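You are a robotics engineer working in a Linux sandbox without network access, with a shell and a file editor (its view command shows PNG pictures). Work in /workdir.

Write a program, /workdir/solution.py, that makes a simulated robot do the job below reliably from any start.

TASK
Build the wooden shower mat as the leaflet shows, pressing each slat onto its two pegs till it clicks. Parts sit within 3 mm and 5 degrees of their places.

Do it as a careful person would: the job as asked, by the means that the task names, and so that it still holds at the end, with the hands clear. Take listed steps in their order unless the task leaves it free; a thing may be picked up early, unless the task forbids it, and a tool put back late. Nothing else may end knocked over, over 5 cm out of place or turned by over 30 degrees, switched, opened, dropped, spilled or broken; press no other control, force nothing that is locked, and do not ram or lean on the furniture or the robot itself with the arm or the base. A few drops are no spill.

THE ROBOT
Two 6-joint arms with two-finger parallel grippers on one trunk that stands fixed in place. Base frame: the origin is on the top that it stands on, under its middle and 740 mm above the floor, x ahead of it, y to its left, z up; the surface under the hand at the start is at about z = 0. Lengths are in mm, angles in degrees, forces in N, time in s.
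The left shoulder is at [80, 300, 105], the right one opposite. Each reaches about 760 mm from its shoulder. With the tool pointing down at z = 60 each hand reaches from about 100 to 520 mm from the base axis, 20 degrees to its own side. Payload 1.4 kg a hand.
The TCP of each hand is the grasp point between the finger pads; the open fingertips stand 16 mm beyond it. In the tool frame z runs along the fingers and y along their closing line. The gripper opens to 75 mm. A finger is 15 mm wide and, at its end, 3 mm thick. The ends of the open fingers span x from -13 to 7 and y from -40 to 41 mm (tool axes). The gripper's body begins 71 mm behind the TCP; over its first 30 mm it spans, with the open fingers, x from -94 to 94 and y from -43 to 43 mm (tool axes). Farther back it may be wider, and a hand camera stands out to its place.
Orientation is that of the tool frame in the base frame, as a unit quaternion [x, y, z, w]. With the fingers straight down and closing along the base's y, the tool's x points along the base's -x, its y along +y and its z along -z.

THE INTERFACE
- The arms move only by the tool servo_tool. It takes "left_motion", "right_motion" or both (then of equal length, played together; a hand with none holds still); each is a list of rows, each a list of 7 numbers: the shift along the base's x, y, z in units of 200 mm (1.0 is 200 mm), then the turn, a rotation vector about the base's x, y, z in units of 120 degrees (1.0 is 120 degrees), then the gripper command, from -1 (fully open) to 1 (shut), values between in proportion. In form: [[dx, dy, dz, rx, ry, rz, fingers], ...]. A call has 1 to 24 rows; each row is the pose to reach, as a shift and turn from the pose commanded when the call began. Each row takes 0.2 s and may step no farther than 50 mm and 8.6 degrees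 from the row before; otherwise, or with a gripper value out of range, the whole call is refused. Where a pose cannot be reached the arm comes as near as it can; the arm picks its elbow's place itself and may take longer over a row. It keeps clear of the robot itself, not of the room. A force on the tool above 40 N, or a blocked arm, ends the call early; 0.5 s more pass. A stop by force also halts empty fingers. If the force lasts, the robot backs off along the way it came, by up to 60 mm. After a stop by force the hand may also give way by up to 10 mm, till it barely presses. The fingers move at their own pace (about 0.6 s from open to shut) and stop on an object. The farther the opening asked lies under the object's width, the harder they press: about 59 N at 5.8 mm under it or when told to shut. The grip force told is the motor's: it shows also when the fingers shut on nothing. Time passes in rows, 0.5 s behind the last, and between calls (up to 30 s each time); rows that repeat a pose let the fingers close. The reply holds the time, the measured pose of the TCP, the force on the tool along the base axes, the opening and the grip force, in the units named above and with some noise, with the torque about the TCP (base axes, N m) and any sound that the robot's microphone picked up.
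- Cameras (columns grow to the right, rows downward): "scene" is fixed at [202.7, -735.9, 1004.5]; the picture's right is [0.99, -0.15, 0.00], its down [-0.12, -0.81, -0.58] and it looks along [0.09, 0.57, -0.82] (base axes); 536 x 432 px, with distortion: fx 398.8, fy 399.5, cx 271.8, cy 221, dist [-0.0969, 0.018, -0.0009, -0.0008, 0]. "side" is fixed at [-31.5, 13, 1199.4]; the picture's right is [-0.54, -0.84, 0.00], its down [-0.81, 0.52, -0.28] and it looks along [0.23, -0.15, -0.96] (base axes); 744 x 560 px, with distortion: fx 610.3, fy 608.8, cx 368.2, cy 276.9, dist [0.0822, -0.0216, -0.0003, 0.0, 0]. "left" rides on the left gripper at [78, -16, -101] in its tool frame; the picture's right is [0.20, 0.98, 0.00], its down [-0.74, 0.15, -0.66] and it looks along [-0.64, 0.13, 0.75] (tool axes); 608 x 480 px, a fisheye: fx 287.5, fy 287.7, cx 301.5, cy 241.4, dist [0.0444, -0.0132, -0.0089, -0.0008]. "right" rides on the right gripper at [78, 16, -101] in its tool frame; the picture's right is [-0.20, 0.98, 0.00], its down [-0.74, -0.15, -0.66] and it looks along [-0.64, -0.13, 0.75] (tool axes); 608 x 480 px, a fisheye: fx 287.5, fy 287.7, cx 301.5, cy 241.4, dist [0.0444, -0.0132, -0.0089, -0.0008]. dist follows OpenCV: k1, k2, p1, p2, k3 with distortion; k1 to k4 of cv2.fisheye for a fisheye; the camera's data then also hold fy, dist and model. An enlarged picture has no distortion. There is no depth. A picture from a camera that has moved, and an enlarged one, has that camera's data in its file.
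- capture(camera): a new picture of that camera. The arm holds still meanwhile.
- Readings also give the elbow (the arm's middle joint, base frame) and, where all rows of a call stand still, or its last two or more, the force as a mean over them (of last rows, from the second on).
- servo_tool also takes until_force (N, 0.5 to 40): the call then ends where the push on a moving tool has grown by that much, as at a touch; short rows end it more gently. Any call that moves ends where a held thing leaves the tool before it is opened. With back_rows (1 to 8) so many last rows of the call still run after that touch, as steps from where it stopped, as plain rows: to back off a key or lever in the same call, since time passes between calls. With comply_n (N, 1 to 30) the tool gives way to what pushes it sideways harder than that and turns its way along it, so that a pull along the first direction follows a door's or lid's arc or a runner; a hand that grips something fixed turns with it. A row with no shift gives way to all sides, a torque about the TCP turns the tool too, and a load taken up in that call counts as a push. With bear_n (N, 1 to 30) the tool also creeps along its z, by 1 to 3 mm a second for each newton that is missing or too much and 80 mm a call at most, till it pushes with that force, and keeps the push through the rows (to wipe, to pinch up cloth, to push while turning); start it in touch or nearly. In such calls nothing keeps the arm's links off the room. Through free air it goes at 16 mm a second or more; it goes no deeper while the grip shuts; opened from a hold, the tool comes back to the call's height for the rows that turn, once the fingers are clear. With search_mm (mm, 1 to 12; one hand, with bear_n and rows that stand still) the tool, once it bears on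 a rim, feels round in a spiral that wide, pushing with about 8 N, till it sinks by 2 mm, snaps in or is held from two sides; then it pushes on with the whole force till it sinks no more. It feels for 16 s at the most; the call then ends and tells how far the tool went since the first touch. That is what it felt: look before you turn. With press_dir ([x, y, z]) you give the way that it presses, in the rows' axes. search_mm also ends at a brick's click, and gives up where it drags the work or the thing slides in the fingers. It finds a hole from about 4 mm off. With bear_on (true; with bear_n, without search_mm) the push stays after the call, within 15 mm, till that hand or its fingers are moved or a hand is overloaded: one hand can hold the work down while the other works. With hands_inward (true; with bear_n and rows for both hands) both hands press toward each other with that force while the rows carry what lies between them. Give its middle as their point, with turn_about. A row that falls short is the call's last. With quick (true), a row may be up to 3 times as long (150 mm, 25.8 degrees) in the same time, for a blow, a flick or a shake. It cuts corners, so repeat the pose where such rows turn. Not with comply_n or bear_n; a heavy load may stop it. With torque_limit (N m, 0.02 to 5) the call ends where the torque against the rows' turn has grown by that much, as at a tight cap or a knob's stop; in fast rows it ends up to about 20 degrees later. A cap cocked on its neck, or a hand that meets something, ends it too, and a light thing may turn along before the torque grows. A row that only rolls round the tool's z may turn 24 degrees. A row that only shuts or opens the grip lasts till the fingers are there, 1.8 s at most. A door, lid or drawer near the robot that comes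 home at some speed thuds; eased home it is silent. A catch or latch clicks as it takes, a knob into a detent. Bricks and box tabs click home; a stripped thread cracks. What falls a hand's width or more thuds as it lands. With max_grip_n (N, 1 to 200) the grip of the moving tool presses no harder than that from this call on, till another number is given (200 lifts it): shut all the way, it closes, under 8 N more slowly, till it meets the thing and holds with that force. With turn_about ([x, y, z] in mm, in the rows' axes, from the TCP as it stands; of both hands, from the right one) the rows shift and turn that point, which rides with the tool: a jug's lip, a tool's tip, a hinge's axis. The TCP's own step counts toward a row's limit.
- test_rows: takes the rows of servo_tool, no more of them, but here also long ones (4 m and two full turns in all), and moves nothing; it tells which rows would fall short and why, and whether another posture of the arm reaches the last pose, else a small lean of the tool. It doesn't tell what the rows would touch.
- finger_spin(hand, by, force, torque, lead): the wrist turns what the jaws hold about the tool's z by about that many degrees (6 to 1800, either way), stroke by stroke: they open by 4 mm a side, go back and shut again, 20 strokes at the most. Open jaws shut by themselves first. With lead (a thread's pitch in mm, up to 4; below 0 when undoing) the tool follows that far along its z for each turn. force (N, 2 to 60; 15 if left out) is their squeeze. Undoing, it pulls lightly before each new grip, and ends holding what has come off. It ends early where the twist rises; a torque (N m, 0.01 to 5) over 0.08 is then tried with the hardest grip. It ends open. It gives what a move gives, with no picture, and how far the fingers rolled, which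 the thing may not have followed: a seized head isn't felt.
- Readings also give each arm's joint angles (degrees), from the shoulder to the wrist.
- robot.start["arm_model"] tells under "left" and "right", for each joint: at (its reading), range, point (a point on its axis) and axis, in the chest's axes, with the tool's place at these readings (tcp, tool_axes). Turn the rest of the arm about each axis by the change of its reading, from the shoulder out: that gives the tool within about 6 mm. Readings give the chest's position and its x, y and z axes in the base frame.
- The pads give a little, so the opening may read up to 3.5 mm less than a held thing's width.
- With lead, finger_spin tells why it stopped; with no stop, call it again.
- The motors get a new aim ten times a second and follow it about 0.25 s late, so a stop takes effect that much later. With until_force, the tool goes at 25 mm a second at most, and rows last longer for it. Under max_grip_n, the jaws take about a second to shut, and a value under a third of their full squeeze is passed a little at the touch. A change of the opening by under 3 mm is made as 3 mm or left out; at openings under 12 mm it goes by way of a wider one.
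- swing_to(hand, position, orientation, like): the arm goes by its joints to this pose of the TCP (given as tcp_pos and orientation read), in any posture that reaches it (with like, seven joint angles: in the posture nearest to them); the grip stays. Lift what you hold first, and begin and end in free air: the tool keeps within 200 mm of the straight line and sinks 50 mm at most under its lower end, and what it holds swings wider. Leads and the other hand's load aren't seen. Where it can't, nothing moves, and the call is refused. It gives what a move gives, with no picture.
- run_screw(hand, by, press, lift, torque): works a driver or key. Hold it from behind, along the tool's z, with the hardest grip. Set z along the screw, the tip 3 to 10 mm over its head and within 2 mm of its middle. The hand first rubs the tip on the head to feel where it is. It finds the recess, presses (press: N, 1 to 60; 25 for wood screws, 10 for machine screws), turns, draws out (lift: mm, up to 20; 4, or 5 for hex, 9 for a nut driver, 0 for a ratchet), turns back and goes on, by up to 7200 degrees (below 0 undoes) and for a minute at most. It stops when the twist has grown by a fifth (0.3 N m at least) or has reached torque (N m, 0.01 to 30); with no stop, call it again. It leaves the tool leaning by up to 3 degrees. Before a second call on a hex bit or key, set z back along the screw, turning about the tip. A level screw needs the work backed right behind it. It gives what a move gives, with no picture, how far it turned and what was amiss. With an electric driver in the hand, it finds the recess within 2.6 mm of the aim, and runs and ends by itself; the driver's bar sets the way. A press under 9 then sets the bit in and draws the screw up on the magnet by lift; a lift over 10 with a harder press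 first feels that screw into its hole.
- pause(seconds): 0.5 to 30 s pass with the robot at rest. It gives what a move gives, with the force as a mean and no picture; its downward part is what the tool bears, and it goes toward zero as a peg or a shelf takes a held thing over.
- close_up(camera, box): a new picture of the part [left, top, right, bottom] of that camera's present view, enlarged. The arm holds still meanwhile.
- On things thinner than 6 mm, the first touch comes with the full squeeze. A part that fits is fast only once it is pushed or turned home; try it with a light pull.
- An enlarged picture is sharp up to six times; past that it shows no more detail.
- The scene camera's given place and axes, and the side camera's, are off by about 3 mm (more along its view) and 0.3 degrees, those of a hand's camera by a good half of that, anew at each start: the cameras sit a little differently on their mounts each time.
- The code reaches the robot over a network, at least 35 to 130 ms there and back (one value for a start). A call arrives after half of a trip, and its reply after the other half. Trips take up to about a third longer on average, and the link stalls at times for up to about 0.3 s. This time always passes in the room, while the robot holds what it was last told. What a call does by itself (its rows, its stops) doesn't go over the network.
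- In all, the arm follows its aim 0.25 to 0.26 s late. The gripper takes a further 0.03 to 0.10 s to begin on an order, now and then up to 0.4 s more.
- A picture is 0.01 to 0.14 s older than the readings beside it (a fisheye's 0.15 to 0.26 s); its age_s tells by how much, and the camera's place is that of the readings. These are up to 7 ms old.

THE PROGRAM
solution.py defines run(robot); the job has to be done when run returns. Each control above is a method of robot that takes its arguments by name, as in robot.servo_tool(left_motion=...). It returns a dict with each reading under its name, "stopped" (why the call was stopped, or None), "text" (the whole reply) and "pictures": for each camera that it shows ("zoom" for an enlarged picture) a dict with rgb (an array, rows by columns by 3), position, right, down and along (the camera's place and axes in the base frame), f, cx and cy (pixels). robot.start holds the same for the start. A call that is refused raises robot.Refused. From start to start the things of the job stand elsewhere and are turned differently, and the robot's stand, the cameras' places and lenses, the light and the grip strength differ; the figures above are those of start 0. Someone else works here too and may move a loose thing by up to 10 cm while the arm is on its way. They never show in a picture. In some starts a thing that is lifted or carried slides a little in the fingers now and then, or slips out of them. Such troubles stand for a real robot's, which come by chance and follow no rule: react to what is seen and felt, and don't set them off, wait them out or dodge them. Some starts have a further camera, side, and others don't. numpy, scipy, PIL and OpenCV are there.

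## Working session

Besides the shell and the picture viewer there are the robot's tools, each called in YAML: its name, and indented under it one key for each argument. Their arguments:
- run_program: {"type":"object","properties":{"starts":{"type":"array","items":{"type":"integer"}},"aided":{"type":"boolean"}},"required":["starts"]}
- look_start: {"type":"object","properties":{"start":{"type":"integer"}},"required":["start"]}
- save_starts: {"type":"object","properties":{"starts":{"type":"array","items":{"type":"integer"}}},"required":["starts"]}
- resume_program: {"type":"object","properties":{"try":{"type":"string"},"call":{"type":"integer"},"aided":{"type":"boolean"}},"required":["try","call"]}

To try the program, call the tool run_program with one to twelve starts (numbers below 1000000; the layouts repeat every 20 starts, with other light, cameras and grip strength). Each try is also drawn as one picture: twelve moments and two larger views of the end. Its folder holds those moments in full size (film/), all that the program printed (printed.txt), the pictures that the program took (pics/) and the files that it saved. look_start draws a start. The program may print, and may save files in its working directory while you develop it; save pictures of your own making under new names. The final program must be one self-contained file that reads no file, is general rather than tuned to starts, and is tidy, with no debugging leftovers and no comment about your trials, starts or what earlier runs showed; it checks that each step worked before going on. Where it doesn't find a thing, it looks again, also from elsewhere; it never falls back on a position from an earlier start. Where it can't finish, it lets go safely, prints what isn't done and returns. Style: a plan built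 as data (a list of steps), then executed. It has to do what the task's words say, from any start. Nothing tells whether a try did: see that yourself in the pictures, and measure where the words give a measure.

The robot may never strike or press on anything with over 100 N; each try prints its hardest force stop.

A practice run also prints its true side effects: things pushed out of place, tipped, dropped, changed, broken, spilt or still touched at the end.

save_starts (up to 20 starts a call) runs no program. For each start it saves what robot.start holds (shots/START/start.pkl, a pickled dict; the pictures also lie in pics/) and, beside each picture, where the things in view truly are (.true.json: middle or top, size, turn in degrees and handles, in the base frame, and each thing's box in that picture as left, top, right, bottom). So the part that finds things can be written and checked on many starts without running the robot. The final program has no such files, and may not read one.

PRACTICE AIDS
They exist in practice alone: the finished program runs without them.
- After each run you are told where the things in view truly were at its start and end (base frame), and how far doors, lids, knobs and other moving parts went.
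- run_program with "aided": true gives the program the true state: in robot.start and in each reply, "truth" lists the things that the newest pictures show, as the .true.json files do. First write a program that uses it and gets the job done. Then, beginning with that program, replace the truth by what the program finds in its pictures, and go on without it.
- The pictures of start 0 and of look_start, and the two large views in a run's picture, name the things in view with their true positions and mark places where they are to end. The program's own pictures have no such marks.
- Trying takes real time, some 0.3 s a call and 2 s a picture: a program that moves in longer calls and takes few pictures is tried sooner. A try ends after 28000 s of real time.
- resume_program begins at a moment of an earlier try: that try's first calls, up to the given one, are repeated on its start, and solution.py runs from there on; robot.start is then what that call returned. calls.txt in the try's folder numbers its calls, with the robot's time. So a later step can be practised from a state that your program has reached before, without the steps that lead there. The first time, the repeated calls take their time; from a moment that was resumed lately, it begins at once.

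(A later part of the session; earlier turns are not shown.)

```bash
cd /workdir && sed -n 205,250p src/b_vision.py; cat src/c_arm.py src/d_bench.py
```

```text
    """The heights of the allowed local maxima in each row of a score (0 elsewhere), and their exact offsets."""
    left, middle, right = score[:, :-2], score[:, 1:-1], score[:, 2:]
    peak = (middle > left) & (middle >= right) & allowed[:, 1:-1] & (left != 0) & (right != 0)
    return peak * middle, offsets[1:-1] + 0.25 * (left - right) / np.minimum(left - 2 * middle + right, -1e-9)


def strongest(strength, place):
    best = np.argsort(-strength, axis=1)[:, :3]
    return np.where(np.take_along_axis(strength, best, 1) > 0, np.take_along_axis(place, best, 1), 1e3)


class Edges:
    """The visible edges of a body in one view, and where the picture has them."""

    def __init__(self, view, body, others, spacing, reach):
        self.view = view
        eye, boxes = view.camera[:3, 3], body + others
        points, directions, owners = outline(body, eye, spacing)
        keep = view.shows(view.project(points))
        points, directions, owners = points[keep], directions[keep], owners[keep]
        across = np.cross(directions, points - eye)
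        across /= np.linalg.norm(across, axis=1, keepdims=True)
        pixels = view.project(points)
        tangents = view.project(points + 0.1 * directions) - pixels
        normals = tangents[:, ::-1] * (1, -1) / np.linalg.norm(tangents, axis=1, keepdims=True)
        scale = ((view.project(points + 0.1 * across) - pixels) * normals).sum(1) * 10

        # What lies to either side of each point, near and a little farther off.
        targets = points + across / scale[:, None] * np.array([-2.5, -0.3, 0.3, 2.5])[:, None, None]
        first, depth = (part.reshape(4, -1) for part in cast(eye, targets.reshape(-1, 3), boxes))
        seen = materials_of(boxes)[first]
        tops = np.array([np.r_[frame[:3, 2], frame[:3, 2] @ frame[:3, 3] + half[2]] for frame, half, _ in boxes])
        spots = eye + (targets - eye) * np.minimum(depth, 1e3)[..., None]
        flank = (seen < len(WOODS)) & ((tops[first, :3] * spots).sum(2) < tops[first, 3] - 0.5)
        own = first == owners
        crease = own.all(0) & (flank[0] != flank[3])
        keep = (crease | self.borders(seen, own, flank)) & (depth[1:3].min(0) > 1 - 12 / np.linalg.norm(points - eye, axis=1))
        self.points, self.normals, self.pixels, self.crease = points[keep], normals[keep], pixels[keep], crease[keep]
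        self.found = self.search(seen[:, keep], own[:, keep], flank[:, keep], reach) if keep.any() else np.zeros((0, 3))

    @staticmethod
    def borders(seen, own, flank):
        """Which points lie between two plain surfaces that look unlike."""
        plain = ~(np.isin(seen, (MATERIALS.index("peg"), OTHER)) | flank & ~own)[1:3].any(0)
        return plain & (seen[0] == seen[1]) & (seen[2] == seen[3]) & (seen[1] != seen[2]) & own[1:3].any(0)



# ---------------------------------------------------------------- an arm

PLAY = np.array([0.4, 1.4, 0.95, 1.1, 0.9, 0.85])            # degrees by which friction lets a joint trail
JERK = np.array([0.18, 0.25, 0.25, 0.25, 0.15, 0.18])        # degrees by which a moved joint misses, as it sticks and slips
SLACK = np.array([1.0, 1.0, 2.0, 1.3, 1.3, 0.7])             # errors of the tool that matter alike (mm, degrees)
STIFFNESS = np.array([1.4, 1.4, 1.4, 0.175, 0.175, 0.175])   # N m per degree of trailing
OPEN = 75.0
TRAVEL_HEIGHT = 62.0                                         # of the lowest point of hand and slat


def corners(low, high):
    return np.array(list(itertools.product(*zip(low, high))), float)


HAND_BODY = np.vstack([list(itertools.product((-94, 0, 94), (-43, 0, 43), (-115, -71))),
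                       corners((-50, -62, -62), (10, 62, -62))])


class Setback(Exception):
    """Something did not work out; the step can be tried again."""


class Arm:
    """One arm: what it was told, what it reads, and how far its readings are known to be off."""

    def __init__(self, robot, hand):
        self.robot, self.hand = robot, hand
        self.side = 1 if hand == "left" else -1
        self.chain = Chain(robot.start, hand)
        self.heard = ""
        self.read(robot.start)
        self.command, self.opening = self.tool, OPEN
        self.play, self.sag = PLAY, np.zeros(6)     # half the width of each joint's friction band, and its middle
        self.adrift = False     # after a stop the commanded pose is known only roughly
        self.error, self.lessons = np.zeros(6), []
        self.middle = []        # where held slats were seen along the tool's y: the fingers' true middle
        self.held = None        # the held slat, with its pose in the tool's frame
        self.parked = False

    def read(self, reply):
        self.heard += str(reply.get("heard", ""))
        self.force = norm(reply[self.hand + "_ft_force"])
        self.tool = pose(reply[self.hand + "_tcp_pos"],
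                         Rotation.from_quat(reply[self.hand + "_orientation"]).as_matrix())
        self.gap = reply[self.hand + "_finger_gap"]
        self.angles = self.chain.solve(self.tool, np.array(reply[self.hand + "_joint angles"])[self.chain.used],
                                       margin=-5)[0]

    def learn(self, true_tool):
        """Note how far the joints truly are from their readings in this posture."""
        self.error = self.chain.solve(true_tool, self.angles + self.error, margin=-20)[0] - self.angles
        self.lessons = [lesson for lesson in self.lessons if norm(lesson[0] - self.angles) > 15]
        self.lessons.append((self.angles, self.error))

    def expected_error(self, angles):
        if not self.lessons:
            return np.zeros(6)
        places, errors = (np.array(column) for column in zip(*self.lessons))
        weights = 1 / (0.5 + np.linalg.norm((places - angles) / (60, 15, 25, 25, 30, 90), axis=1)) ** 3
        return weights @ errors / weights.sum()

    def true_tool(self):
        return self.chain.forward(self.angles + self.error)

    def posture_for(self, target):
        """The readings at which the tool is expected to be at a distant target, and their miss."""
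        angles = self.chain.facing(target)
        for _ in range(2):
            angles, miss = self.chain.solve(target, angles, self.expected_error(angles), 2.0)
        return angles, miss

    def outline(self):
        """The outermost points of the hand and of what it holds, in the tool's frame."""
        points = [HAND_BODY, corners((-4, -self.opening / 2 - 3, 16), (4, self.opening / 2 + 3, 16))]
        if self.held is not None:
            points.append(apply(self.held.pose, corners(-SLAT / 2, SLAT / 2)))
        return np.vstack(points)

    def boxes(self):
        """Boxes round the arm, for what it hides from a fixed camera."""
        tool, points, _ = self.chain.joints(self.angles + self.error)
        boxes = [box(tool @ pose((0, 0, -130)), (190, 100, 130), "other"),
                 box(tool @ pose((-15, 0, -25)), (60, 110, 80), "other")]
        for start, end in zip(np.vstack([points[0] * (1, 1, 0), points[1:5]]), points[1:]):
            lie = Rotation.align_vectors([end - start], [(1, 0, 0)])[0].as_matrix()
            boxes.append(box(pose((start + end) / 2, lie), (norm(end - start) + 60, 70, 70), "other"))
        return boxes

    def play_rows(self, poses):
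        """One call with these poses as its rows; gives why it was stopped and the row that fell short, if any."""
        rows = [(difference(self.command, one) / (200, 200, 200, 120, 120, 120)).tolist()
                + [1 - 2 * self.opening / OPEN] for one in poses]
        reply = self.robot.servo_tool(**{self.hand + "_motion": rows})
        self.read(reply)
        trace('  send', self.hand, len(poses), 'cmd-q', self.chain.solve(poses[-1], self.angles, margin=-5)[0] - self.angles, 'F', reply[self.hand + '_ft_force'], 'gap', self.gap, reply['stopped'] or '', extra(reply))  #DBG
        short = re.search(r"out of reach\D*(\d+)", reply["text"])
        short = min(int(short[1]), len(poses)) if short else 0
        self.command = self.tool if reply["stopped"] else poses[short - 1]
        self.adrift = self.adrift or bool(reply["stopped"] or short)
        return reply["stopped"], short

    def send(self, poses):
        """Play these poses; where the arm falls short of one, it draws back a little the way it came."""
        way = [self.command] + poses
        for first in range(0, len(poses), 24):
            stopped, short = self.play_rows(poses[first:first + 24])
            if stopped:
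                raise Setback(stopped)
            if short:
                self.play_rows(way[:first + short][:-4:-1])
                raise Setback("the arm fell short")
            if self.held and not self.holding():
                raise Setback("the slat slipped out")

    @property
    def clicked(self):
        return "snap" in self.heard or "click" in self.heard

    def holding(self):
        return abs(self.gap - SLAT[1]) < 4.5

    def drive(self, legs, rest=1):
        """Command the joints along legs of (angles, mm a row at most), then rest for so many rows."""
        poses, start = [], self.commanded()
        for end, pace in legs:
            end = np.clip(end, self.chain.limits[:, 0] + 0.3, self.chain.limits[:, 1] - 0.3)
            dense = [self.chain.forward(angles) for angles in np.linspace(start, end, 9)]
            steps = np.array([difference(a, b) for a, b in zip(dense, dense[1:])]) * 8
            count = int(max(np.linalg.norm(steps[:, :3], axis=1).max() / pace,
                            np.linalg.norm(steps[:, 3:], axis=1).max() / 6.5)) + 1
            poses += [self.chain.forward(angles) for angles in np.linspace(start, end, count + 1)[1:]]
            start = end
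        self.send(poses + poses[-1:] * rest)

    def feel(self):
        """Rock all joints to and fro in free air: they trail alike both ways, which shows what is commanded."""
        middle, trails = self.commanded(), []
        for sense in (1, -1):
            self.drive([(middle + sense * (1.2 + 2 * PLAY) * (1, 1, -1, 1, 1, 1), 10.0)])
            trails.append(self.commanded() - self.angles)
        trace('  felt', np.mean(trails, axis=0) - self.sag)  #DBG
        self.command = self.chain.forward(self.commanded() - np.mean(trails, axis=0) + self.sag)
        self.adrift = False

    def follow(self, way, pace):
        """Lead the joints through these angles, commanding each ahead by what its friction takes."""
        angles, lead, legs = self.angles, np.zeros(6), []
        for goal in way:
            lead = np.where(np.abs(goal - angles) > 0.05, np.sign(goal - angles) * self.play, lead)
            if not legs:
                legs.append((angles + self.sag + 0.8 * lead, 40.0))
            legs.append((goal + self.sag + lead, pace))
            angles = goal
        self.drive(legs)

    def step_toward(self, target):
        """The change of angles that gets nearest to a target, leaving still the joints whose jerk would spoil it."""
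        jacobian = self.chain.jacobian(self.angles + self.error)[1] / SLACK[:, None]
        miss = jacobian @ (self.chain.solve(target, self.angles, self.error, 1.0)[0] - self.angles)
        choices = []
        for moving in itertools.product((0, 1), repeat=6):
            step = np.linalg.lstsq(jacobian * moving, miss, rcond=None)[0] * moving
            choices.append((norm(jacobian @ step - miss) ** 2 + norm(jacobian * JERK * moving) ** 2, step))
        return min(choices, key=lambda choice: choice[0])[1]

    def glide(self, target, pace=4.0, tries=1):
        """A short straight move of the true tool in free air, corrected by the readings."""
        for _ in range(tries):
            step = self.step_toward(target)
            if not step.any():
                break
            goal = self.angles + step
            self.follow([goal], pace)
            short = (goal - self.angles) * (step != 0) * (not self.adrift)
            self.sag = np.clip(self.sag + 0.35 * short, -0.6 * PLAY, 0.6 * PLAY)
            self.play = np.clip(self.play + 0.25 * short * np.sign(step), 0.6 * PLAY, 1.7 * PLAY)
            trace('    step', step, 'short', short, 'miss', difference(target, self.true_tool()), 'sag', self.sag, 'play', self.play)  #DBG

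    def travel(self, goal, overshoot):
        """Go to a posture at travel height, drawing back by what overshoot(points) asks on the way."""
        way, outline = [], self.outline()
        count = int(np.abs((goal - self.angles) / (4, 4, 5, 5, 5, 6)).max()) + 1
        for angles in np.linspace(self.angles, goal, count + 1):
            error = self.expected_error(angles) if way else self.error
            tool = self.chain.forward(angles + error)
            points = apply(tool, outline)
            shift = np.array([-overshoot(points) if way else 0, 0, max(TRAVEL_HEIGHT - points[:, 2].min(), 0)])
            way.append(self.chain.solve(pose(shift) @ tool, angles, error, 2.0)[0])
        self.parked = False
        try:
            self.follow(way, 38.0)
        finally:
            self.error = self.expected_error(self.angles)

    def commanded(self):
        return self.chain.solve(self.command, self.angles, margin=-5)[0]

    def levers(self, angles):
        """How far each joint lifts the tool (m per radian)."""
        return np.degrees(self.chain.jacobian(angles + self.error)[1][2]) / 1000

    def dip(self, depth, force=0.0):
        """The turn of the shoulder alone that lowers the tool this far, and then presses with this force."""
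        lever = self.levers(self.angles)[1]
        return -(np.degrees(depth / 1000 / lever) + force * lever / STIFFNESS[1]) * np.eye(6)[1]

    def bear(self, angles, force, pace=6.0):
        """Command the joints so far beyond these angles that the tool presses straight down with this force."""
        self.drive([(angles + self.sag - force * self.levers(angles) / STIFFNESS, pace)])

    def grip(self, opening):
        """Set the fingers' opening, with the joints at ease where they are."""
        self.opening = opening
        self.drive([(self.angles + self.sag, 40.0)], 4)

    def view(self):
        reply = self.robot.capture(camera=self.hand)
        self.heard += str(reply.get("heard", ""))
        view = View(reply["pictures"][self.hand], self.tool, self.gap)
        view.correct(self.true_tool())
        return view


# ---------------------------------------------------------------- what lies where

KIT = grid_model() + stop_model() + board_model() + peg_model() + leaflet_model()


class Slat:
    """A loose slat as it was last seen; evidence tells how well."""

    def __init__(self, colour, frame, evidence):
        self.colour, self.pose, self.evidence = colour, frame, evidence

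    def boxes(self):
        return moved(self.pose, slat_model(self.colour))


class Bench:
    """The grid on its board, the slats that are home on it, and the loose ones."""

    def __init__(self):
        self.grid = None
        self.seated = []        # (pose in the grid's frame, colour)
        self.loose = []

    def seated_boxes(self):
        return [one for seat, colour in self.seated for one in moved(seat, slat_model(colour))]

    def kit(self):
        return KIT + self.seated_boxes()

    def things(self, without=None):
        """All that is known to be there, in the base frame."""
        return moved(self.grid, self.kit()) + self.loose_boxes(without)

    def loose_boxes(self, without=None):
        return [one for slat in self.loose if slat is not without for one in slat.boxes()]

    def find_grid(self, view, hidden):
        """The grid's level pose as a fixed camera sees it, or None."""
        for yaw in sorted(range(-44, 45, 4), key=abs):
            for guess in grid_shifts(view, self.kit(), flat_pose(350, 0, 0, yaw), hidden, 180, 2):
                fit = Fit([view], self.kit(), guess, (10, 10, 0.01, 0.01, 0.01, 3), hidden, reaches=(8, 4, 3))
                if fit.share > 0.55 and fit.count > 150:
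                    return fit.pose
        return None

    def register(self, views, guess, hidden):
        """Put the pictures of one fixed camera where the grid shows that they were taken from."""
        fit = Fit(views, self.kit(), guess, (10, 10, 10, 0.6, 0.6, 1), hidden, reaches=(6, 3))
        for view in views:
            view.camera = self.grid @ inverse(fit.pose) @ view.camera

    def missing(self):
        """How many slats of each colour are neither home nor known to lie anywhere."""
        colours = [colour for _, colour in self.seated] + [slat.colour for slat in self.loose]
        return collections.Counter(dict.fromkeys(WOODS, 4)) - collections.Counter(colours)

    def examine(self, views, mark, hidden):
        """The slat that best explains the views near a place, or None."""
        kit = moved(self.grid, self.kit())
        beside = [one for slat in self.loose if not in_line(mark, slat.pose) for one in slat.boxes()]
        others, best = kit + beside + hidden, None
        for _ in range(2):
            for rank, guess in enumerate(resting_poses(mark, [kit, kit + beside])):
                colour = slat_colour(views, guess, others)
                if colour not in WOODS:
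                    continue
                fit = fit_slat(views, colour, guess, (8, 8, 1.5, 1.5 + tilt_of(guess) / 4, 1.5, 6), others, (10, 5, 3))
                evidence = fit.score * (0.9 if rank else 1)
                if (fit.share > 0.55 and evidence > (best.evidence if best else 55)
                        and slat_colour(views, fit.pose, others) == colour):
                    best = Slat(colour, fit.pose, evidence)
            if best is None or norm(difference(mark, best.pose)[[0, 1, 5]]) < 2:
                break
            mark = best.pose
        return best

    def note(self, views, marks, hidden, found, covered):
        """List the slats at these ranked marks, but for those marks that are covered by one found."""
        for _, mark in sorted(marks, key=lambda ranked: ranked[0]):
            slat = None if any(covered(mark, other.pose) for other in found) else self.examine(views, mark, hidden)
            rivals = [other for other in self.loose if slat and clashing(slat.pose, other.pose)]
            if slat and not any(other in found and other.evidence > slat.evidence for other in rivals):
                self.loose = [other for other in self.loose if other not in rivals] + [slat]
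                found.append(slat)

    def search_on_top(self, views, centre, half_x, half_y, hidden):
        """Look round a place for missing slats, which may lie on others or on the grid."""
        for colour in self.missing():
            known, marks = self.things() + hidden, []
            for view, height in itertools.product(views, (32, 48)):
                plane = pose((*centre[:2], height), self.grid[:3, :3])
                marks += enumerate(slat_marks(view, plane, half_x, half_y, 2, known, colour))
            self.note(views, marks, hidden, [slat for slat in self.loose if slat.colour == colour], in_line)
            self.report('on top ' + colour)  #DBG

    def search(self, views, centre, half_x, half_y, hidden):
        """Bring the list of loose slats up to date with what some views show round a place."""
        plane, marks, found = pose((*centre[:2], 24), self.grid[:3, :3]), [], []
        for view in views:
            view.tint = tint_of(view, self.grid)
            marks += enumerate(slat_marks(view, plane, half_x, half_y, 9,
                                          hidden + moved(self.grid, leaflet_model() + self.seated_boxes())))
        self.note(views, marks, hidden, found, overlapping)
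        for slat in list(self.loose):
            if slat not in found and np.all(np.abs(apply(inverse(plane), slat.pose[:3, 3])[:2]) < (half_x, half_y)):
                others = self.things(slat) + hidden
                if slat_colour(views, slat.pose, others) not in (None, slat.colour):
                    trace('  gone', slat.colour, slat.pose[:3, 3])  #DBG
                    self.loose.remove(slat)
        self.report('loose')  #DBG
#DBG
    def report(self, tag):  #DBG
        trace('  ' + tag, ' | '.join(f'{s.colour[0]} {s.pose[0, 3]:.0f},{s.pose[1, 3]:.0f},{s.pose[2, 3]:.0f} y{yaw_of(s.pose) % 180:.0f} t{tilt_of(s.pose):.0f} e{s.evidence:.0f}' for s in sorted(self.loose, key=lambda s: (s.colour, s.pose[1, 3]))))  #DBG

    def overshoot(self, points):
        """How far points reach into the room of the leaflet."""
        if self.grid is None:
            return 0.0
        x, y, z = apply(inverse(self.grid), points).T
        return max(np.minimum(x - BOARD_HALF[0] - 0.6 * z, 2 * (LEAFLET_HALF + 15 - np.abs(y))).max(), 0)
```

```bash
cd /workdir && cat src/e_plan.py; sed -n 1,230p src/f_work.py
```

```text
# ---------------------------------------------------------------- choosing arm, slat and grasp

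HALF_TURN = flat_pose(0, 0, 0, 180)
GRIPS = [(along, pitch) for along in (0, -13, 13, -26, 26) for pitch in (8, 0, 15, -8, 22, -15, 29, -23)]
FINGER_SIDES = np.array([(x, thickness, z) for z, thickness, xs in (
    (16, 3.0, (-4, 4)), (11, 3.9, (-9, 0, 5)), (6, 4.7, (-14, -4, 6)), (-7, 7.0, (-28, -10, 8))) for x in xs])


def grasp_pose(along, pitch, roll=0.0, depth=10.0):
    """The tool in a slat's frame, its fingertips at this place along the slat and this deep under its top."""
    return (pose((along, 0, SLAT[2] / 2 - depth), turn((roll, 0, 0)) @ pointing_down(0, pitch))
            @ pose((0, 0, -16)))


def strain(arm, tool, bench):
    """How awkward it is for an arm to work at this pose of the tool; infinite if it can't."""
    outward = (tool[:3, 3] - arm.chain.points[0]) * (1, 1, 0)
    if norm(outward) > 660:
        return np.inf
    body = apply(tool, HAND_BODY)
    from_base = min(np.linalg.norm(body[:, :2] - arm.chain.points[0, :2], axis=1).min(), norm(outward) - 66)
    if from_base < 76 or body[:, 2].min() < 42 or norm(tool[:2, 3] - arm.chain.points[0, :2] * (1, -1)) < 260:
        return np.inf
    angles, miss = arm.posture_for(pose(outward / norm(outward) * 5 + (0, 0, 14)) @ tool)
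    if miss > 0.5:
        return np.inf
    room = np.abs(arm.chain.limits - angles[:, None]).min(1) / (5, 5, 14, 6, 5, 5)
    return 10 * np.exp(-room).sum() + 15 * np.exp((80 - from_base) / 10) + bench.overshoot(body) / 3


class Grasp:
    """A way for an arm to take a slat: tool is the hand's pose in the slat's frame."""

    def __init__(self, arm, slat, grip, tool, opening, cost):
        self.arm, self.slat, self.grip, self.tool, self.opening, self.cost = arm, slat, grip, tool, opening, cost

    def target(self, height):
        """The tool's pose this high above the grasp, with the fingers' true middle over the slat's."""
        return raised(self.slat.pose @ self.tool @ pose((0, -np.median(self.arm.middle or [0]), 0)), height)


def grasps(arm, slat, bench):
    """The best grasp of a slat for each grip, where the arm reaches it and the fingers have room."""
    if norm(slat.pose[:2, 3] - arm.chain.points[0, :2]) > 680:
        return []
    obstacles = near(bench.things(slat), slat.pose, 90)
    best = {}
    for flip in (np.eye(4), HALF_TURN):
        lean = np.degrees(np.arcsin((slat.pose @ flip)[2, 1]))
        for grip in GRIPS:
            choices = []
            for roll, depth, opening in itertools.product((0, -10 * np.sign(lean)) if abs(lean) > 14 else (0,),
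                                                          (10, 8), (58, 52, 47)):
                tool = flip @ grasp_pose(*grip, roll, depth)
                sides = FINGER_SIDES + (0, opening / 2, 0)
                room = distance_to(obstacles, apply(slat.pose @ tool, np.vstack([sides, sides * (1, -1, 1)])))
                slack = (opening - SLAT[1]) / 2 - abs(roll) / 8
                cost = 8 * np.exp(-min(room, 6) / 2) + 8 * np.exp(-slack / 2) + (10 - depth) / 2 + abs(roll) / 20
                choices.append((cost if room > -1 else np.inf, opening, tool))
            cost, opening, tool = min(choices, key=lambda choice: choice[0])
            if cost < np.inf:
                cost += strain(arm, slat.pose @ tool, bench) + (grip[0] / 20) ** 2 + ((grip[1] - 6) / 16) ** 2
            if cost < (best[grip].cost if grip in best else np.inf):
                best[grip] = Grasp(arm, slat, grip, tool, opening, cost)
    return list(best.values())


def placing(arm, place, held, bench):
    """The strain of putting a held slat at a place, and that place, turned end for end if that is easier."""
    return min(((strain(arm, end @ inverse(held), bench), end) for end in (place, place @ HALF_TURN)),
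               key=lambda choice: choice[0])


def squared(held, middle):
    """A slat's pose in the tool's frame once the closing fingers have turned it square to themselves."""
    across = np.array([0, np.sign(held[1, 1]), 0])
    along = np.cross(across, held[:3, 2]) / norm(np.cross(across, held[:3, 2]))
    return pose((held[0, 3], middle, held[2, 3]), np.array([along, across, np.cross(along, across)]).T)


def finger_middle(held):
    """Where a held slat's axis passes the fingertips, along the tool's y."""
    return held[1, 3] - held[1, 0] * held[0, 3] / held[0, 0]


# ---------------------------------------------------------------- the work

Step = collections.namedtuple("Step", "colour quarter across")
HOVER = 48.0
CLOSE_UPS = {"middle": ((110, -280, 20), (560, 280, 20)), "left": ((130, 50, 20), (600, 620, 20)),
             "right": ((130, -620, 20), (600, -50, 20))}
SEARCH_AREAS = [("left", (0, 330, 0), 230, 190), ("right", (0, -330, 0), 230, 190), ("middle", (-30, 0, 0), 200, 150)]
PECKS = [(0, 0), (0, 0), (1.8, 0), (-1.8, 0), (0, 1.8), (0, -1.8)]     # where the holes are tried, from their place
PRESSES = (12, 16, 20, 24, 28, 32, 35, 38, 41, 44, 47)                  # N, of which friction takes a part
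SLIDES = [(0, 0, 0), (0, 5, 0), (0, 0, 10), (0, 0, -10), (10, 0, 0), (-10, 0, 0)]     # of a held slat: x, z and pitch
OUTLOOKS = [(240, 230, 130, -5), (230, 430, 130, 15), (380, 400, 110, 15), (380, 200, 110, -15), (230, 60, 130, -45)]


class Job:
    """Both arms at the bench, and the things they do there."""

    def __init__(self, robot):
        self.robot, self.bench = robot, Bench()
        self.arms = [Arm(robot, "left"), Arm(robot, "right")]
        self.cameras = {name: View(picture) for name, picture in robot.start["pictures"].items()
                        if name in ("scene", "side")}
        self.seat_strain = functools.cache(
            lambda arm, step, grip: placing(arm, self.place(step), inverse(grasp_pose(*grip)), self.bench)[0])

    def place(self, step):
        return self.bench.grid @ seat_pose(step.quarter, step.across)

    # ------------------------------------------------------------ getting about

    def park(self, arm):
        if not arm.parked:
            rest = pose((110, arm.side * 520, 140), pointing_down(arm.side * 75))
            arm.travel(arm.posture_for(rest)[0], self.bench.overshoot)
            arm.grip(arm.opening)
            arm.parked = True

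    def go(self, arm, tool):
        for other in self.arms:
            if other is not arm:
                self.park(other)
        arm.travel(arm.posture_for(tool)[0], self.bench.overshoot)

    # ------------------------------------------------------------ looking

    def close_up(self, camera, low, high):
        whole = self.cameras[camera]
        pixels = whole.project(corners(low, high))
        frame = np.clip(np.r_[pixels.min(0), pixels.max(0)].round(), 0, np.tile(whole.rgb.shape[1::-1], 2))
        return View(self.robot.close_up(camera=camera, box=frame.astype(int).tolist())["pictures"]["zoom"])

    def survey(self):
        """Find the grid and the loose slats with the fixed cameras."""
        bench, hidden = self.bench, [one for arm in self.arms for one in arm.boxes()]
        sightings = []
        for camera in self.cameras:
            views = {part: self.close_up(camera, *span) for part, span in CLOSE_UPS.items()}
            grid = bench.find_grid(views["middle"], hidden)
            trace('grid by', camera, None if grid is None else (grid[:3, 3], yaw_of(grid)))  #DBG
            if grid is not None:
                sightings.append((views, grid, views["middle"].camera[2, 2] ** 6))
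        if not sightings:
            raise Setback("the grid was not seen")
        if bench.grid is None:
            bench.grid = flat_pose(*np.average([(*grid[:3, 3], yaw_of(grid)) for _, grid, _ in sightings], axis=0,
                                               weights=[weight for _, _, weight in sightings]))
        for views, grid, _ in sightings:
            bench.register(list(views.values()), grid, hidden)
        for search in (bench.search, bench.search_on_top):
            for part, centre, half_x, half_y in SEARCH_AREAS:
                search([views[part] for views, _, _ in sightings], apply(bench.grid, centre), half_x, half_y, hidden)

    def look(self, arm, doubt=4.0, unsure=()):
        """A picture from a hand, and whether the things that it shows told where the hand truly is.

        doubt: how far off the hand may be (mm). unsure: boxes that may hide things, but tell nothing.
        """
        bench, view = self.bench, arm.view()
        model = bench.kit() + moved(inverse(bench.grid), bench.loose_boxes() + list(unsure))
        carried = [box(view.tool @ arm.held.pose, SLAT + (8, 3, 3), "other")] if arm.held else []

        def fit(guess, doubt):
            reaches = [reach for reach in (24, 16, 10, 6, 3) if reach < 3 * doubt]
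            return Fit([view], model, guess, (doubt,) * 3 + (doubt / 3,) * 3, carried, reaches, pivot=view.tool[:3, 3])

        best = fit(bench.grid, doubt)
        if best.share < 0.7 and doubt < 10:
            best = max(best, fit(bench.grid, 10), key=lambda one: one.score)
        if best.share < 0.7 and norm(view.tool[:2, 3] - bench.grid[:2, 3]) < 220:
            fits = [fit(guess, 10) for guess in grid_shifts(view, model, bench.grid, carried, 50, 4)]
            best = max(best, *fits, key=lambda one: one.score)
        placed = best.share > 0.55 and best.count > 80
        trace('  look', arm.hand, PICTURE(), best.count, round(best.share, 2), difference(view.tool, bench.grid @ inverse(best.pose) @ view.tool), 'spread', best.spread, '' if placed else 'NOT PLACED'); show(view, best)  #DBG
        if placed:
            view.correct(bench.grid @ inverse(best.pose) @ view.tool)
        view.tint = tint_of(view, bench.grid)
        return view, placed

    def sight(self, arm, doubt=4.0, unsure=()):
        """Look from a hand that touches nothing, and learn from it how far its readings are off."""
        view, placed = self.look(arm, doubt, unsure)
        if placed:
            arm.learn(view.tool)
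        return view, placed

    def acquaint(self, arm):
        """Learn an arm's errors over the grid, whose pattern tells them best."""
        for x, y in ((-50, 100), (-80, 60), (-30, 140)):
            self.go(arm, self.bench.grid @ pose((x, arm.side * y, 115), pointing_down(-arm.side * 35, 5)))
            if arm.adrift:
                arm.feel()
            if self.sight(arm, 12)[1]:
                return
        raise Setback(f"the {arm.hand} hand's camera did not find the grid")

    def look_round(self, arm, doubted=None):
        """Search the hand's surroundings for loose slats; one that is doubted has to be found anew."""
        view, _ = self.sight(arm, 10)
        self.bench.loose = [slat for slat in self.bench.loose if slat is not doubted]
        for search in (self.bench.search, self.bench.search_on_top):
            search([view], apply(view.tool, (-30, 0, 0)), 180, 180, [])

    def lacking(self, steps):
        wanted = collections.Counter(step.colour for step in steps)
        return wanted - collections.Counter(slat.colour for slat in self.bench.loose)

    def seek(self, steps):
        """Look from more and more places until there is a loose slat for each of these steps."""
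        for arm in self.arms:
            if self.lacking(steps) and not arm.parked:
                self.park(arm)
                self.survey()
        for x, y, z, yaw in OUTLOOKS:
            for arm in self.arms:
                if self.lacking(steps):
                    self.go(arm, pose((x, arm.side * y, z), pointing_down(arm.side * yaw)))
                    self.look_round(arm)

    # ------------------------------------------------------------ choosing

    def cost(self, grasp, step, failures):
        """Of taking a slat this way to a seat; a grip that doesn't suit the seat can be changed on the way."""
        strain = self.seat_strain(grasp.arm, step, grasp.grip)
        if strain == np.inf:
            strain = 60 + min(self.seat_strain(grasp.arm, step, grip) for grip in GRIPS)
        return grasp.cost + strain + 8 * failures[grasp.arm, grasp.grip]

    def choose(self, steps, failures):
        """The grasp for the first of these steps that leaves good ones for the rest; a slat on the grid first."""
        slats = [slat for slat in self.bench.loose if slat.colour == steps[0].colour]
        costs, best = np.full((len(steps), len(slats)), 1e3), {}
        for (column, slat), arm in itertools.product(enumerate(slats), self.arms):
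            in_the_way = np.abs(apply(inverse(self.bench.grid), slat.pose[:3, 3])[:2]).max() < 165
            for grasp, (row, step) in itertools.product(grasps(arm, slat, self.bench), enumerate(steps)):
                cost = self.cost(grasp, step, failures) - 200 * (in_the_way and row == 0) - (row == 0)
                cost += 200 / slat.evidence
                if cost < costs[row, column]:
                    costs[row, column], best[row, column] = cost, grasp
        for row, column in zip(*linear_sum_assignment(costs)):
            if row == 0 and (row, column) in best:
                return best[row, column]
        raise Setback(f"no {steps[0].colour} slat is within reach")

    # ------------------------------------------------------------ taking a slat

    def find_again(self, grasp, step, failures):
        """Look down on the chosen slat, and choose the grasp anew for how it is seen to lie."""
        arm, before = grasp.arm, grasp.slat
        self.look_round(arm, before)
        choices = [choice for slat in self.bench.loose if slat.colour == step.colour and in_line(slat.pose, before.pose)
                   for choice in grasps(arm, slat, self.bench)]
        if not choices:
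            raise Setback("the slat is not where it was seen")
        return min(choices, key=lambda choice: self.cost(choice, step, failures)
                   + norm(difference(arm.true_tool(), choice.target(HOVER))) / 30)

    def track(self, arm, slat):
        """Measure hand and slat in one picture."""
        view, _ = self.sight(arm)
        others = self.bench.things(slat)
        fit = fit_slat([view], slat.colour, slat.pose, (4, 4, 2, 2, 2, 3), others, (10, 5, 3))
        trace('  track', fit.count, round(fit.share, 2), difference(slat.pose, fit.pose), 'spread', fit.spread); show(view, fit, 's')  #DBG
        if fit.share < 0.55 or fit.count < 40:
            raise Setback("the slat was lost from sight")
        slat.pose = fit.pose

    def fetch(self, grasp, step, failures):
        """Steer the fingers round a slat by the hand's camera, grip it and lift it."""
        arm, earlier = grasp.arm, failures.copy()
        failures[arm, grasp.grip] += 1
        self.go(arm, grasp.target(HOVER))
        grasp = self.find_again(grasp, step, earlier)
        failures[arm, grasp.grip] = earlier[arm, grasp.grip] + 1
        trace('grasp', arm.hand, grasp.grip, grasp.opening, round(grasp.cost, 1), grasp.slat.pose[:3, 3], 'middle', np.round(arm.middle, 1))  #DBG
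        arm.grip(grasp.opening)
        if norm(difference(arm.true_tool(), grasp.target(HOVER))) > 30:
            self.go(arm, grasp.target(HOVER))
            self.track(arm, grasp.slat)
        sideways = min((grasp.opening - SLAT[1]) / 5 + 0.5, 3.0)
        for height, limits in ((20, (5, sideways, 5, 4, 4, 2)), (0, (6, 3.5, 2.8, 4, 4, 3))):
            for _ in range(5):
                arm.glide(grasp.target(height), tries=3)
                self.track(arm, grasp.slat)
                miss = difference(*(inverse(grasp.slat.pose) @ tool for tool in (grasp.target(height), arm.true_tool())))
                trace('at', height, miss)  #DBG
                if np.all(np.abs(miss) < limits):
                    break
            else:
                raise Setback("the fingers did not get round the slat")
        tool = arm.true_tool()
        arm.grip(0)
        self.bench.loose.remove(grasp.slat)
        if not arm.holding():
            raise Setback("the fingers did not close on the slat")
        arm.held = Slat(step.colour, squared(inverse(tool) @ grasp.slat.pose, np.median(arm.middle or [0])), 100)
        arm.glide(raised(tool, 25), 6.0)
        self.measure(arm, self.sight(arm)[0])
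        arm.middle.append(finger_middle(arm.held.pose))

    # ------------------------------------------------------------ putting it in place

    def measure(self, arm, view):
        """Find how the held slat sits in the fingers, where it may have slid; give its pose."""
        held = arm.held

        def fit(guess, doubt, reaches):
            return Fit([view], slat_model(held.colour), view.tool @ guess, doubt, (), reaches, spacing=2.0, kind=Rim)

        best = still = fit(held.pose, (1, 1, 1.5, 1, 2, 1), (3, 3))
```

```bash
cd /workdir && sed -n 230,450p src/f_work.py; cat src/dbg_head.py src/dbg_tail.py build.sh tr.sh sub.py
```

```text
        best = still = fit(held.pose, (1, 1, 1.5, 1, 2, 1), (3, 3))
        if still.share < 0.88:
            slid = max((fit(pose((x, 0, z), turn((0, pitch, 0))) @ held.pose, (5, 2, 4, 5, 6, 1), (reach, 4, 3))
                        for x, z, pitch in SLIDES for reach in (6, 14)), key=lambda one: one.score)
            best = slid if slid.score > 1.3 * still.score + 3 else still
        trace('  held', best.count, round(best.share, 2), difference(held.pose, inverse(view.tool) @ best.pose), 'still', round(still.share, 2)); show(view, best, 'h')  #DBG
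        if best.share < 0.4 or best.count < 35:
            raise Setback("the held slat was not made out")
        if best.share > 0.55:
            held.pose = inverse(view.tool) @ best.pose
        return view.tool @ held.pose

    def steer(self, arm, goal, limits, tries, slant=(0, 0)):
        """Bring the held slat to a pose by the hand's camera, and give its miss.

        slant: the line, in mm sideways for each mm up, along which a miss in height does no harm.
        """
        for _ in range(tries):
            arm.glide(goal @ inverse(arm.held.pose), 3.5, tries=4)
            view, placed = self.sight(arm)
            miss = difference(goal, self.measure(arm, view))
            miss[:2] -= miss[2] * np.array(slant)
            trace('steer', round(goal[2, 3] - HOME_HEIGHT), miss)  #DBG
            if placed and np.all(np.abs([norm(miss[:2]), miss[2], norm(miss[3:5]), miss[5]]) < limits):
                break
        return miss

    def carry(self, arm, place):
        """Carry the held slat over a place; give that place, turned the way the slat is to go in."""
        for _ in range(2):
            strain, end = placing(arm, place, arm.held.pose, self.bench)
            if strain == np.inf:
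                raise Setback("the slat needs another grip")
            above = raised(end @ inverse(arm.held.pose), HOVER)
            if norm(difference(arm.true_tool(), above)) < 40:
                break
            self.go(arm, above)
            self.measure(arm, self.sight(arm, 10)[0])
        return end

    def height_on_pegs(self, arm, place):
        """How far the higher of the held slat's two holes is above home."""
        view, _ = self.look(arm)
        seen = inverse(place) @ self.measure(arm, view)
        trace('on pegs', difference(np.eye(4), seen), arm.heard)  #DBG
        return seen[2, 3] + PEG_OFFSET * abs(seen[2, 0])

    def lower(self, arm, aim):
        """Lower the held slat onto the pegs by the shoulder alone, which keeps its line; give the posture before."""
        touching = raised(aim, ON_PEGS)
        arc = arm.chain.forward(arm.angles + arm.error - arm.dip(5)) @ inverse(arm.true_tool())
        rise = difference(touching, arc @ touching)
        miss = self.steer(arm, arc @ touching, (1.2, 3.0, 2.5, 0.8), 4, rise[:2] / rise[2])
        above = arm.angles
        arm.follow([above + arm.dip(ON_PEGS + rise[2] + miss[2] - 1, 4)], 3.0)
        return above

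    def thread(self, arm, place):
        """Set the held slat's holes on the pegs with a light push; give the joints' angles for home."""
        arm.glide(raised(place, 24) @ inverse(arm.held.pose), 5.0, tries=2)
        for shift in PECKS:
            above = self.lower(arm, place @ pose((*shift, 0)))
            height = self.height_on_pegs(arm, place)
            home = arm.chain.solve(place @ inverse(arm.held.pose), arm.angles, arm.error, 1.0)[0]
            if 5.5 < height < 8 and not arm.clicked:
                arm.bear(home, 10)
                height = self.height_on_pegs(arm, place)
            if height < 5.5 or arm.clicked:
                return home
            arm.follow([above], 5.0)
        raise Setback("the slat did not go onto its pegs")

    def press(self, arm, home):
        """Press harder and harder until the slat clicks, then ease off."""
        for force in PRESSES:
            if arm.clicked or arm.force > 35:
                break
            arm.bear(home, force)
        trace('pressed', force, round(arm.force), arm.heard)  #DBG
        arm.bear(home, 0, 12.0)
        if not arm.clicked:
            raise Setback("the slat did not click")

    def let_go(self, arm, place):
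        """Open the fingers a little and lift them straight off a slat that lies at this place."""
        tool, arm.held = place @ inverse(arm.held.pose), None
        arm.grip(SLAT[1] + 6)
        arm.glide(raised(tool, 15), 5.0)
        arm.glide(raised(tool, HOVER), 12.0)

    def inspect(self, arm, colour, place):
        """The slat that the hand sees at the place where it was let go, or None."""
        view, _ = self.sight(arm, unsure=[box(place, SLAT + 4, "other")])
        others = self.bench.things()
        fit = fit_slat([view], colour, place, (3, 3, 3, 2, 2, 2), others, (8, 4, 3))
        trace('inspect', fit.count, round(fit.share, 2), difference(place, fit.pose), slat_colour([view], place, others)); show(view, fit, 'i')  #DBG
        if fit.share > 0.5 and fit.count > 30:
            return Slat(colour, fit.pose, fit.score)
        return Slat(colour, place, 30) if slat_colour([view], place, others) == colour else None

    def seat(self, arm, step):
        """Carry the held slat to its seat, press it home, let go and see that it stays there."""
        place = self.carry(arm, self.place(step))
        arm.heard = ""
        # Once it has clicked the slat is fast, and must not be pulled at whatever else goes wrong.
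        try:
            self.press(arm, self.thread(arm, place))
        except Setback:
            if not arm.clicked:
                raise
        try:
            self.let_go(arm, place)
            stayed = self.inspect(arm, step.colour, place) is not None
        except Setback:
            stayed = True
        if not stayed:
            raise Setback("the slat did not stay on its pegs")
        self.bench.seated.append((seat_pose(step.quarter, step.across), step.colour))

    def free_place(self, arm):
        """A clear place on the board where the arm can lay down what it holds and take it up again."""
        choices = []
        for x, y, yaw in itertools.product((-80, -40, 0, 40, 80), (205, 250, 300, 350), range(0, 180, 30)):
            place = self.bench.grid @ flat_pose(x, arm.side * y, BOARD_TOP + SLAT[2] / 2, yaw)
            rim = apply(place, list(itertools.product(np.linspace(-70, 70, 8), (-20, 0, 20), (-3,))))
            room = distance_to(moved(self.bench.grid, stop_model() + grid_model()) + self.bench.loose_boxes(), rim)
            if room > 8:
                choices.append((20 * np.exp(-room / 10) + norm(place[:2, 3] - arm.tool[:2, 3]) / 100, place))
        choices = [(cost + placing(arm, place, arm.held.pose, self.bench)[0], place)
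                   for cost, place in sorted(choices, key=lambda choice: choice[0])[:30]]
        if not choices:
            raise Setback("the board has no free place")
        return min(choices, key=lambda choice: choice[0])[1]

    def set_down(self, arm):
        colour = arm.held.colour
        place = self.carry(arm, self.free_place(arm))
        self.steer(arm, raised(place, 15), (5, 4, 4, 4), 2)
        arm.glide(raised(place, -1) @ inverse(arm.held.pose))
        self.let_go(arm, place)
        self.bench.loose.append(self.inspect(arm, colour, place) or Slat(colour, place, 30))

    # ------------------------------------------------------------ a whole step

    def recover(self):
        """After a setback, bring the hands back to empty and clear, and see where things now lie."""
        for arm in self.arms:
            if not arm.parked:
                if not (arm.held and arm.holding()):
                    arm.held = None
                    arm.grip(arm.opening or max(arm.gap + 6, 50))
                arm.glide(raised(arm.true_tool(), max(90 - arm.true_tool()[2, 3], 0)), 8.0)
                if arm.lessons and not arm.held:
                    self.look_round(arm)
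                if arm.lessons and arm.adrift:
                    self.acquaint(arm)
                if arm.held:
                    self.set_down(arm)

    def get_ready(self):
        for arm in self.arms:
            self.park(arm)
        self.survey()
        for arm in self.arms:
            self.acquaint(arm)

    def perform(self, steps, failures):
        """Do the first of these steps, which are all that are left of one colour."""
        if not all(arm.lessons for arm in self.arms):
            self.get_ready()
        if self.lacking(steps):
            self.seek(steps)
        grasp = self.choose(steps, failures)
        self.fetch(grasp, steps[0], failures)
        self.seat(grasp.arm, steps[0])

    def attempt(self, steps):
        """Try the first of these steps until it is done or the tries are used up; tell whether it is done."""
        failures = collections.Counter()
        for number in range(10):
            try:
                if number:
                    self.recover()
                self.perform(steps, failures)
                return True
            except (Setback, self.robot.Refused) as setback:
                trace('SETBACK', setback)  #DBG
                print(f"{describe(steps[0])}: {setback}")
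        return False

    def finish(self):
        """Lay down anything that is held, and take the hands away."""
        for action, arm in itertools.product((self.set_down, self.park), self.arms):
            for _ in range(2):
                try:
                    if action == self.park or (arm.held and arm.holding()):
                        action(arm)
                except (Setback, self.robot.Refused) as setback:
                    print(f"clearing the {arm.hand} hand: {setback}")


def describe(step):
    return f"{step.colour} slat, {('far left', 'near left', 'near right', 'far right')[step.quarter]}"


# The leaflet's steps: in each quarter of the grid, from its middle outward, a cream, an orange and a brown slat.
PLAN = [Step("cream", 0, 26), Step("cream", 1, 26), Step("cream", 2, 26), Step("cream", 3, 26),
        Step("orange", 3, 76), Step("orange", 2, 76), Step("orange", 1, 76), Step("orange", 0, 76),
        Step("brown", 0, 126), Step("brown", 1, 126), Step("brown", 2, 126), Step("brown", 3, 126)]


def run(robot):
    job, left = Job(robot), list(PLAN)
    while left and job.attempt([step for step in left if step.colour == left[0].colour]):
        trace('DONE', left[0])  #DBG
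        left.pop(0)
    job.finish()
    print("Not done: " + "; ".join(map(describe, left)) if left else "All twelve slats clicked home.")


import pickle, time, os, traceback
np.set_printoptions(precision=1, suppress=True, linewidth=220)
_T = {'n': 0, 'pic': 0, 'out': None, 'show': None, 't0': time.time()}
def PICTURE(): return 'c%d' % _T['n']
def trace(*a):
    if _T['out'] is None: _T['out'] = open('trace.txt', 'w')
    print('%4d' % _T['n'], *a, file=_T['out'], flush=True)
def show(view, fit, tag=''):
    if _T['show']: _T['show'](view, fit, tag)
def extra(reply):
    known = ('clock', 'left', 'right', 'chest')
    return [l for l in reply['text'].split('\n') if not l.startswith(known) or 'short' in l or 'reach' in l] or ''


class Rec:
    def __init__(s, robot):
        s.robot = robot; s.file = open('log.pkl', 'wb'); s.start = robot.start; s.Refused = robot.Refused
        s.put(('start', {}, s.pack(robot.start)))
    def put(s, item): pickle.dump(item, s.file); s.file.flush()
    def pack(s, r):
        r = dict(r); r['pictures'] = {c: dict(p, rgb=cv2.imencode('.png', p['rgb'], [cv2.IMWRITE_PNG_COMPRESSION, 1])[1]) for c, p in r['pictures'].items()}
        return r
    def __getattr__(s, n):
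        def f(**k):
            _T['n'] += 1
            t = time.time()
            try: r = getattr(s.robot, n)(**k)
            except s.Refused as e:
                s.put((n, k, str(e))); raise
            _T[n] = np.add(_T.get(n, 0), (1, time.time() - t))
            s.put((n, k, s.pack(r))); return r
        return f
_run = run
def run(robot):
    robot = Rec(robot)
    trace('cwd', os.getcwd())
    try: _run(robot)
    finally:
        trace('real', round(time.time() - _T['t0']), 'cpu', round(time.process_time()), {k: _T.get(k) for k in ('servo_tool', 'capture', 'close_up')})
#!/bin/bash
# build.sh        -> dev build with tracing;  build.sh final -> tidy build
cd /workdir
if [ "$1" = final ]; then cat src/[a-z]_*.py | grep -v '#DBG' > solution.py
else cat src/a_geom.py src/dbg_head.py src/[b-z]_*.py src/dbg_tail.py > solution.py; fi
python -m py_compile solution.py && wc -l solution.py
#!/bin/bash
# tr.sh RUN : one line per slat
python - "$@" <<'P'
import sys,re
for run in sys.argv[1:]:
    print('==',run); line=''
    for l in open(f'/workdir/runs/{run}/trace.txt'):
        n=l[:4].strip(); t=l[5:].rstrip(); nums=lambda s:[float(x) for x in re.findall(r'-?\d+\.?\d*',s)]
        if t.startswith('grasp'): line+=f"{n} {t[6]}{t[t.index('('):t.index(')')+1].replace(' ','')}{t[t.index(')')+2:t.index(')')+4]} "
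        elif t.startswith('at '): line+='a' if t.startswith('at 20') else 'g'
        elif t.startswith('steer'): v=nums(t); line+=(' s' if v[0]>20 else f' {(v[1]**2+v[2]**2)**.5:.1f}')
        elif t.startswith('on pegs'): v=nums(t); line+=f' P({v[0]:.0f},{v[1]:.0f},{v[2]:.0f})'
        elif t.startswith('pressed'): line+=' F'+t[8:]
        elif t.startswith('inspect'): v=nums(t); line+=f' I({v[1]},{(v[2]**2+v[3]**2)**.5:.1f},{v[4]:.1f})'
        elif 'NOT PLACED' in t: line+=f' NP{n}'
        elif t.startswith('  held'):
            v=nums(t)
            if v[1]<0.8 or max(map(abs,v[2:8]))>3: line+=f' H{n}({v[0]:.0f},{v[1]}:{v[2]:.0f},{v[4]:.0f},{v[6]:.0f})'
        elif t.startswith('SETBACK'): print(line,'!!',n,t[8:70]); line=''
        elif t.startswith('DONE'): print(line,t[18:21],t.split('=')[2][0]); line=''
        elif t.startswith('real'): print(line,n,t)
P
def sub(f,a,b):
    f='/workdir/src/'+f; s=open(f).read(); assert s.count(a)==1,(f,a,s.count(a)); open(f,'w').write(s.replace(a,b))
def between(f,a,z,b):
    f='/workdir/src/'+f; s=open(f).read(); assert s.count(a)==1,(f,a,s.count(a)); i=s.index(a); j=s.index(z,i+1); open(f,'w').write(s[:i]+b+s[j:])
```

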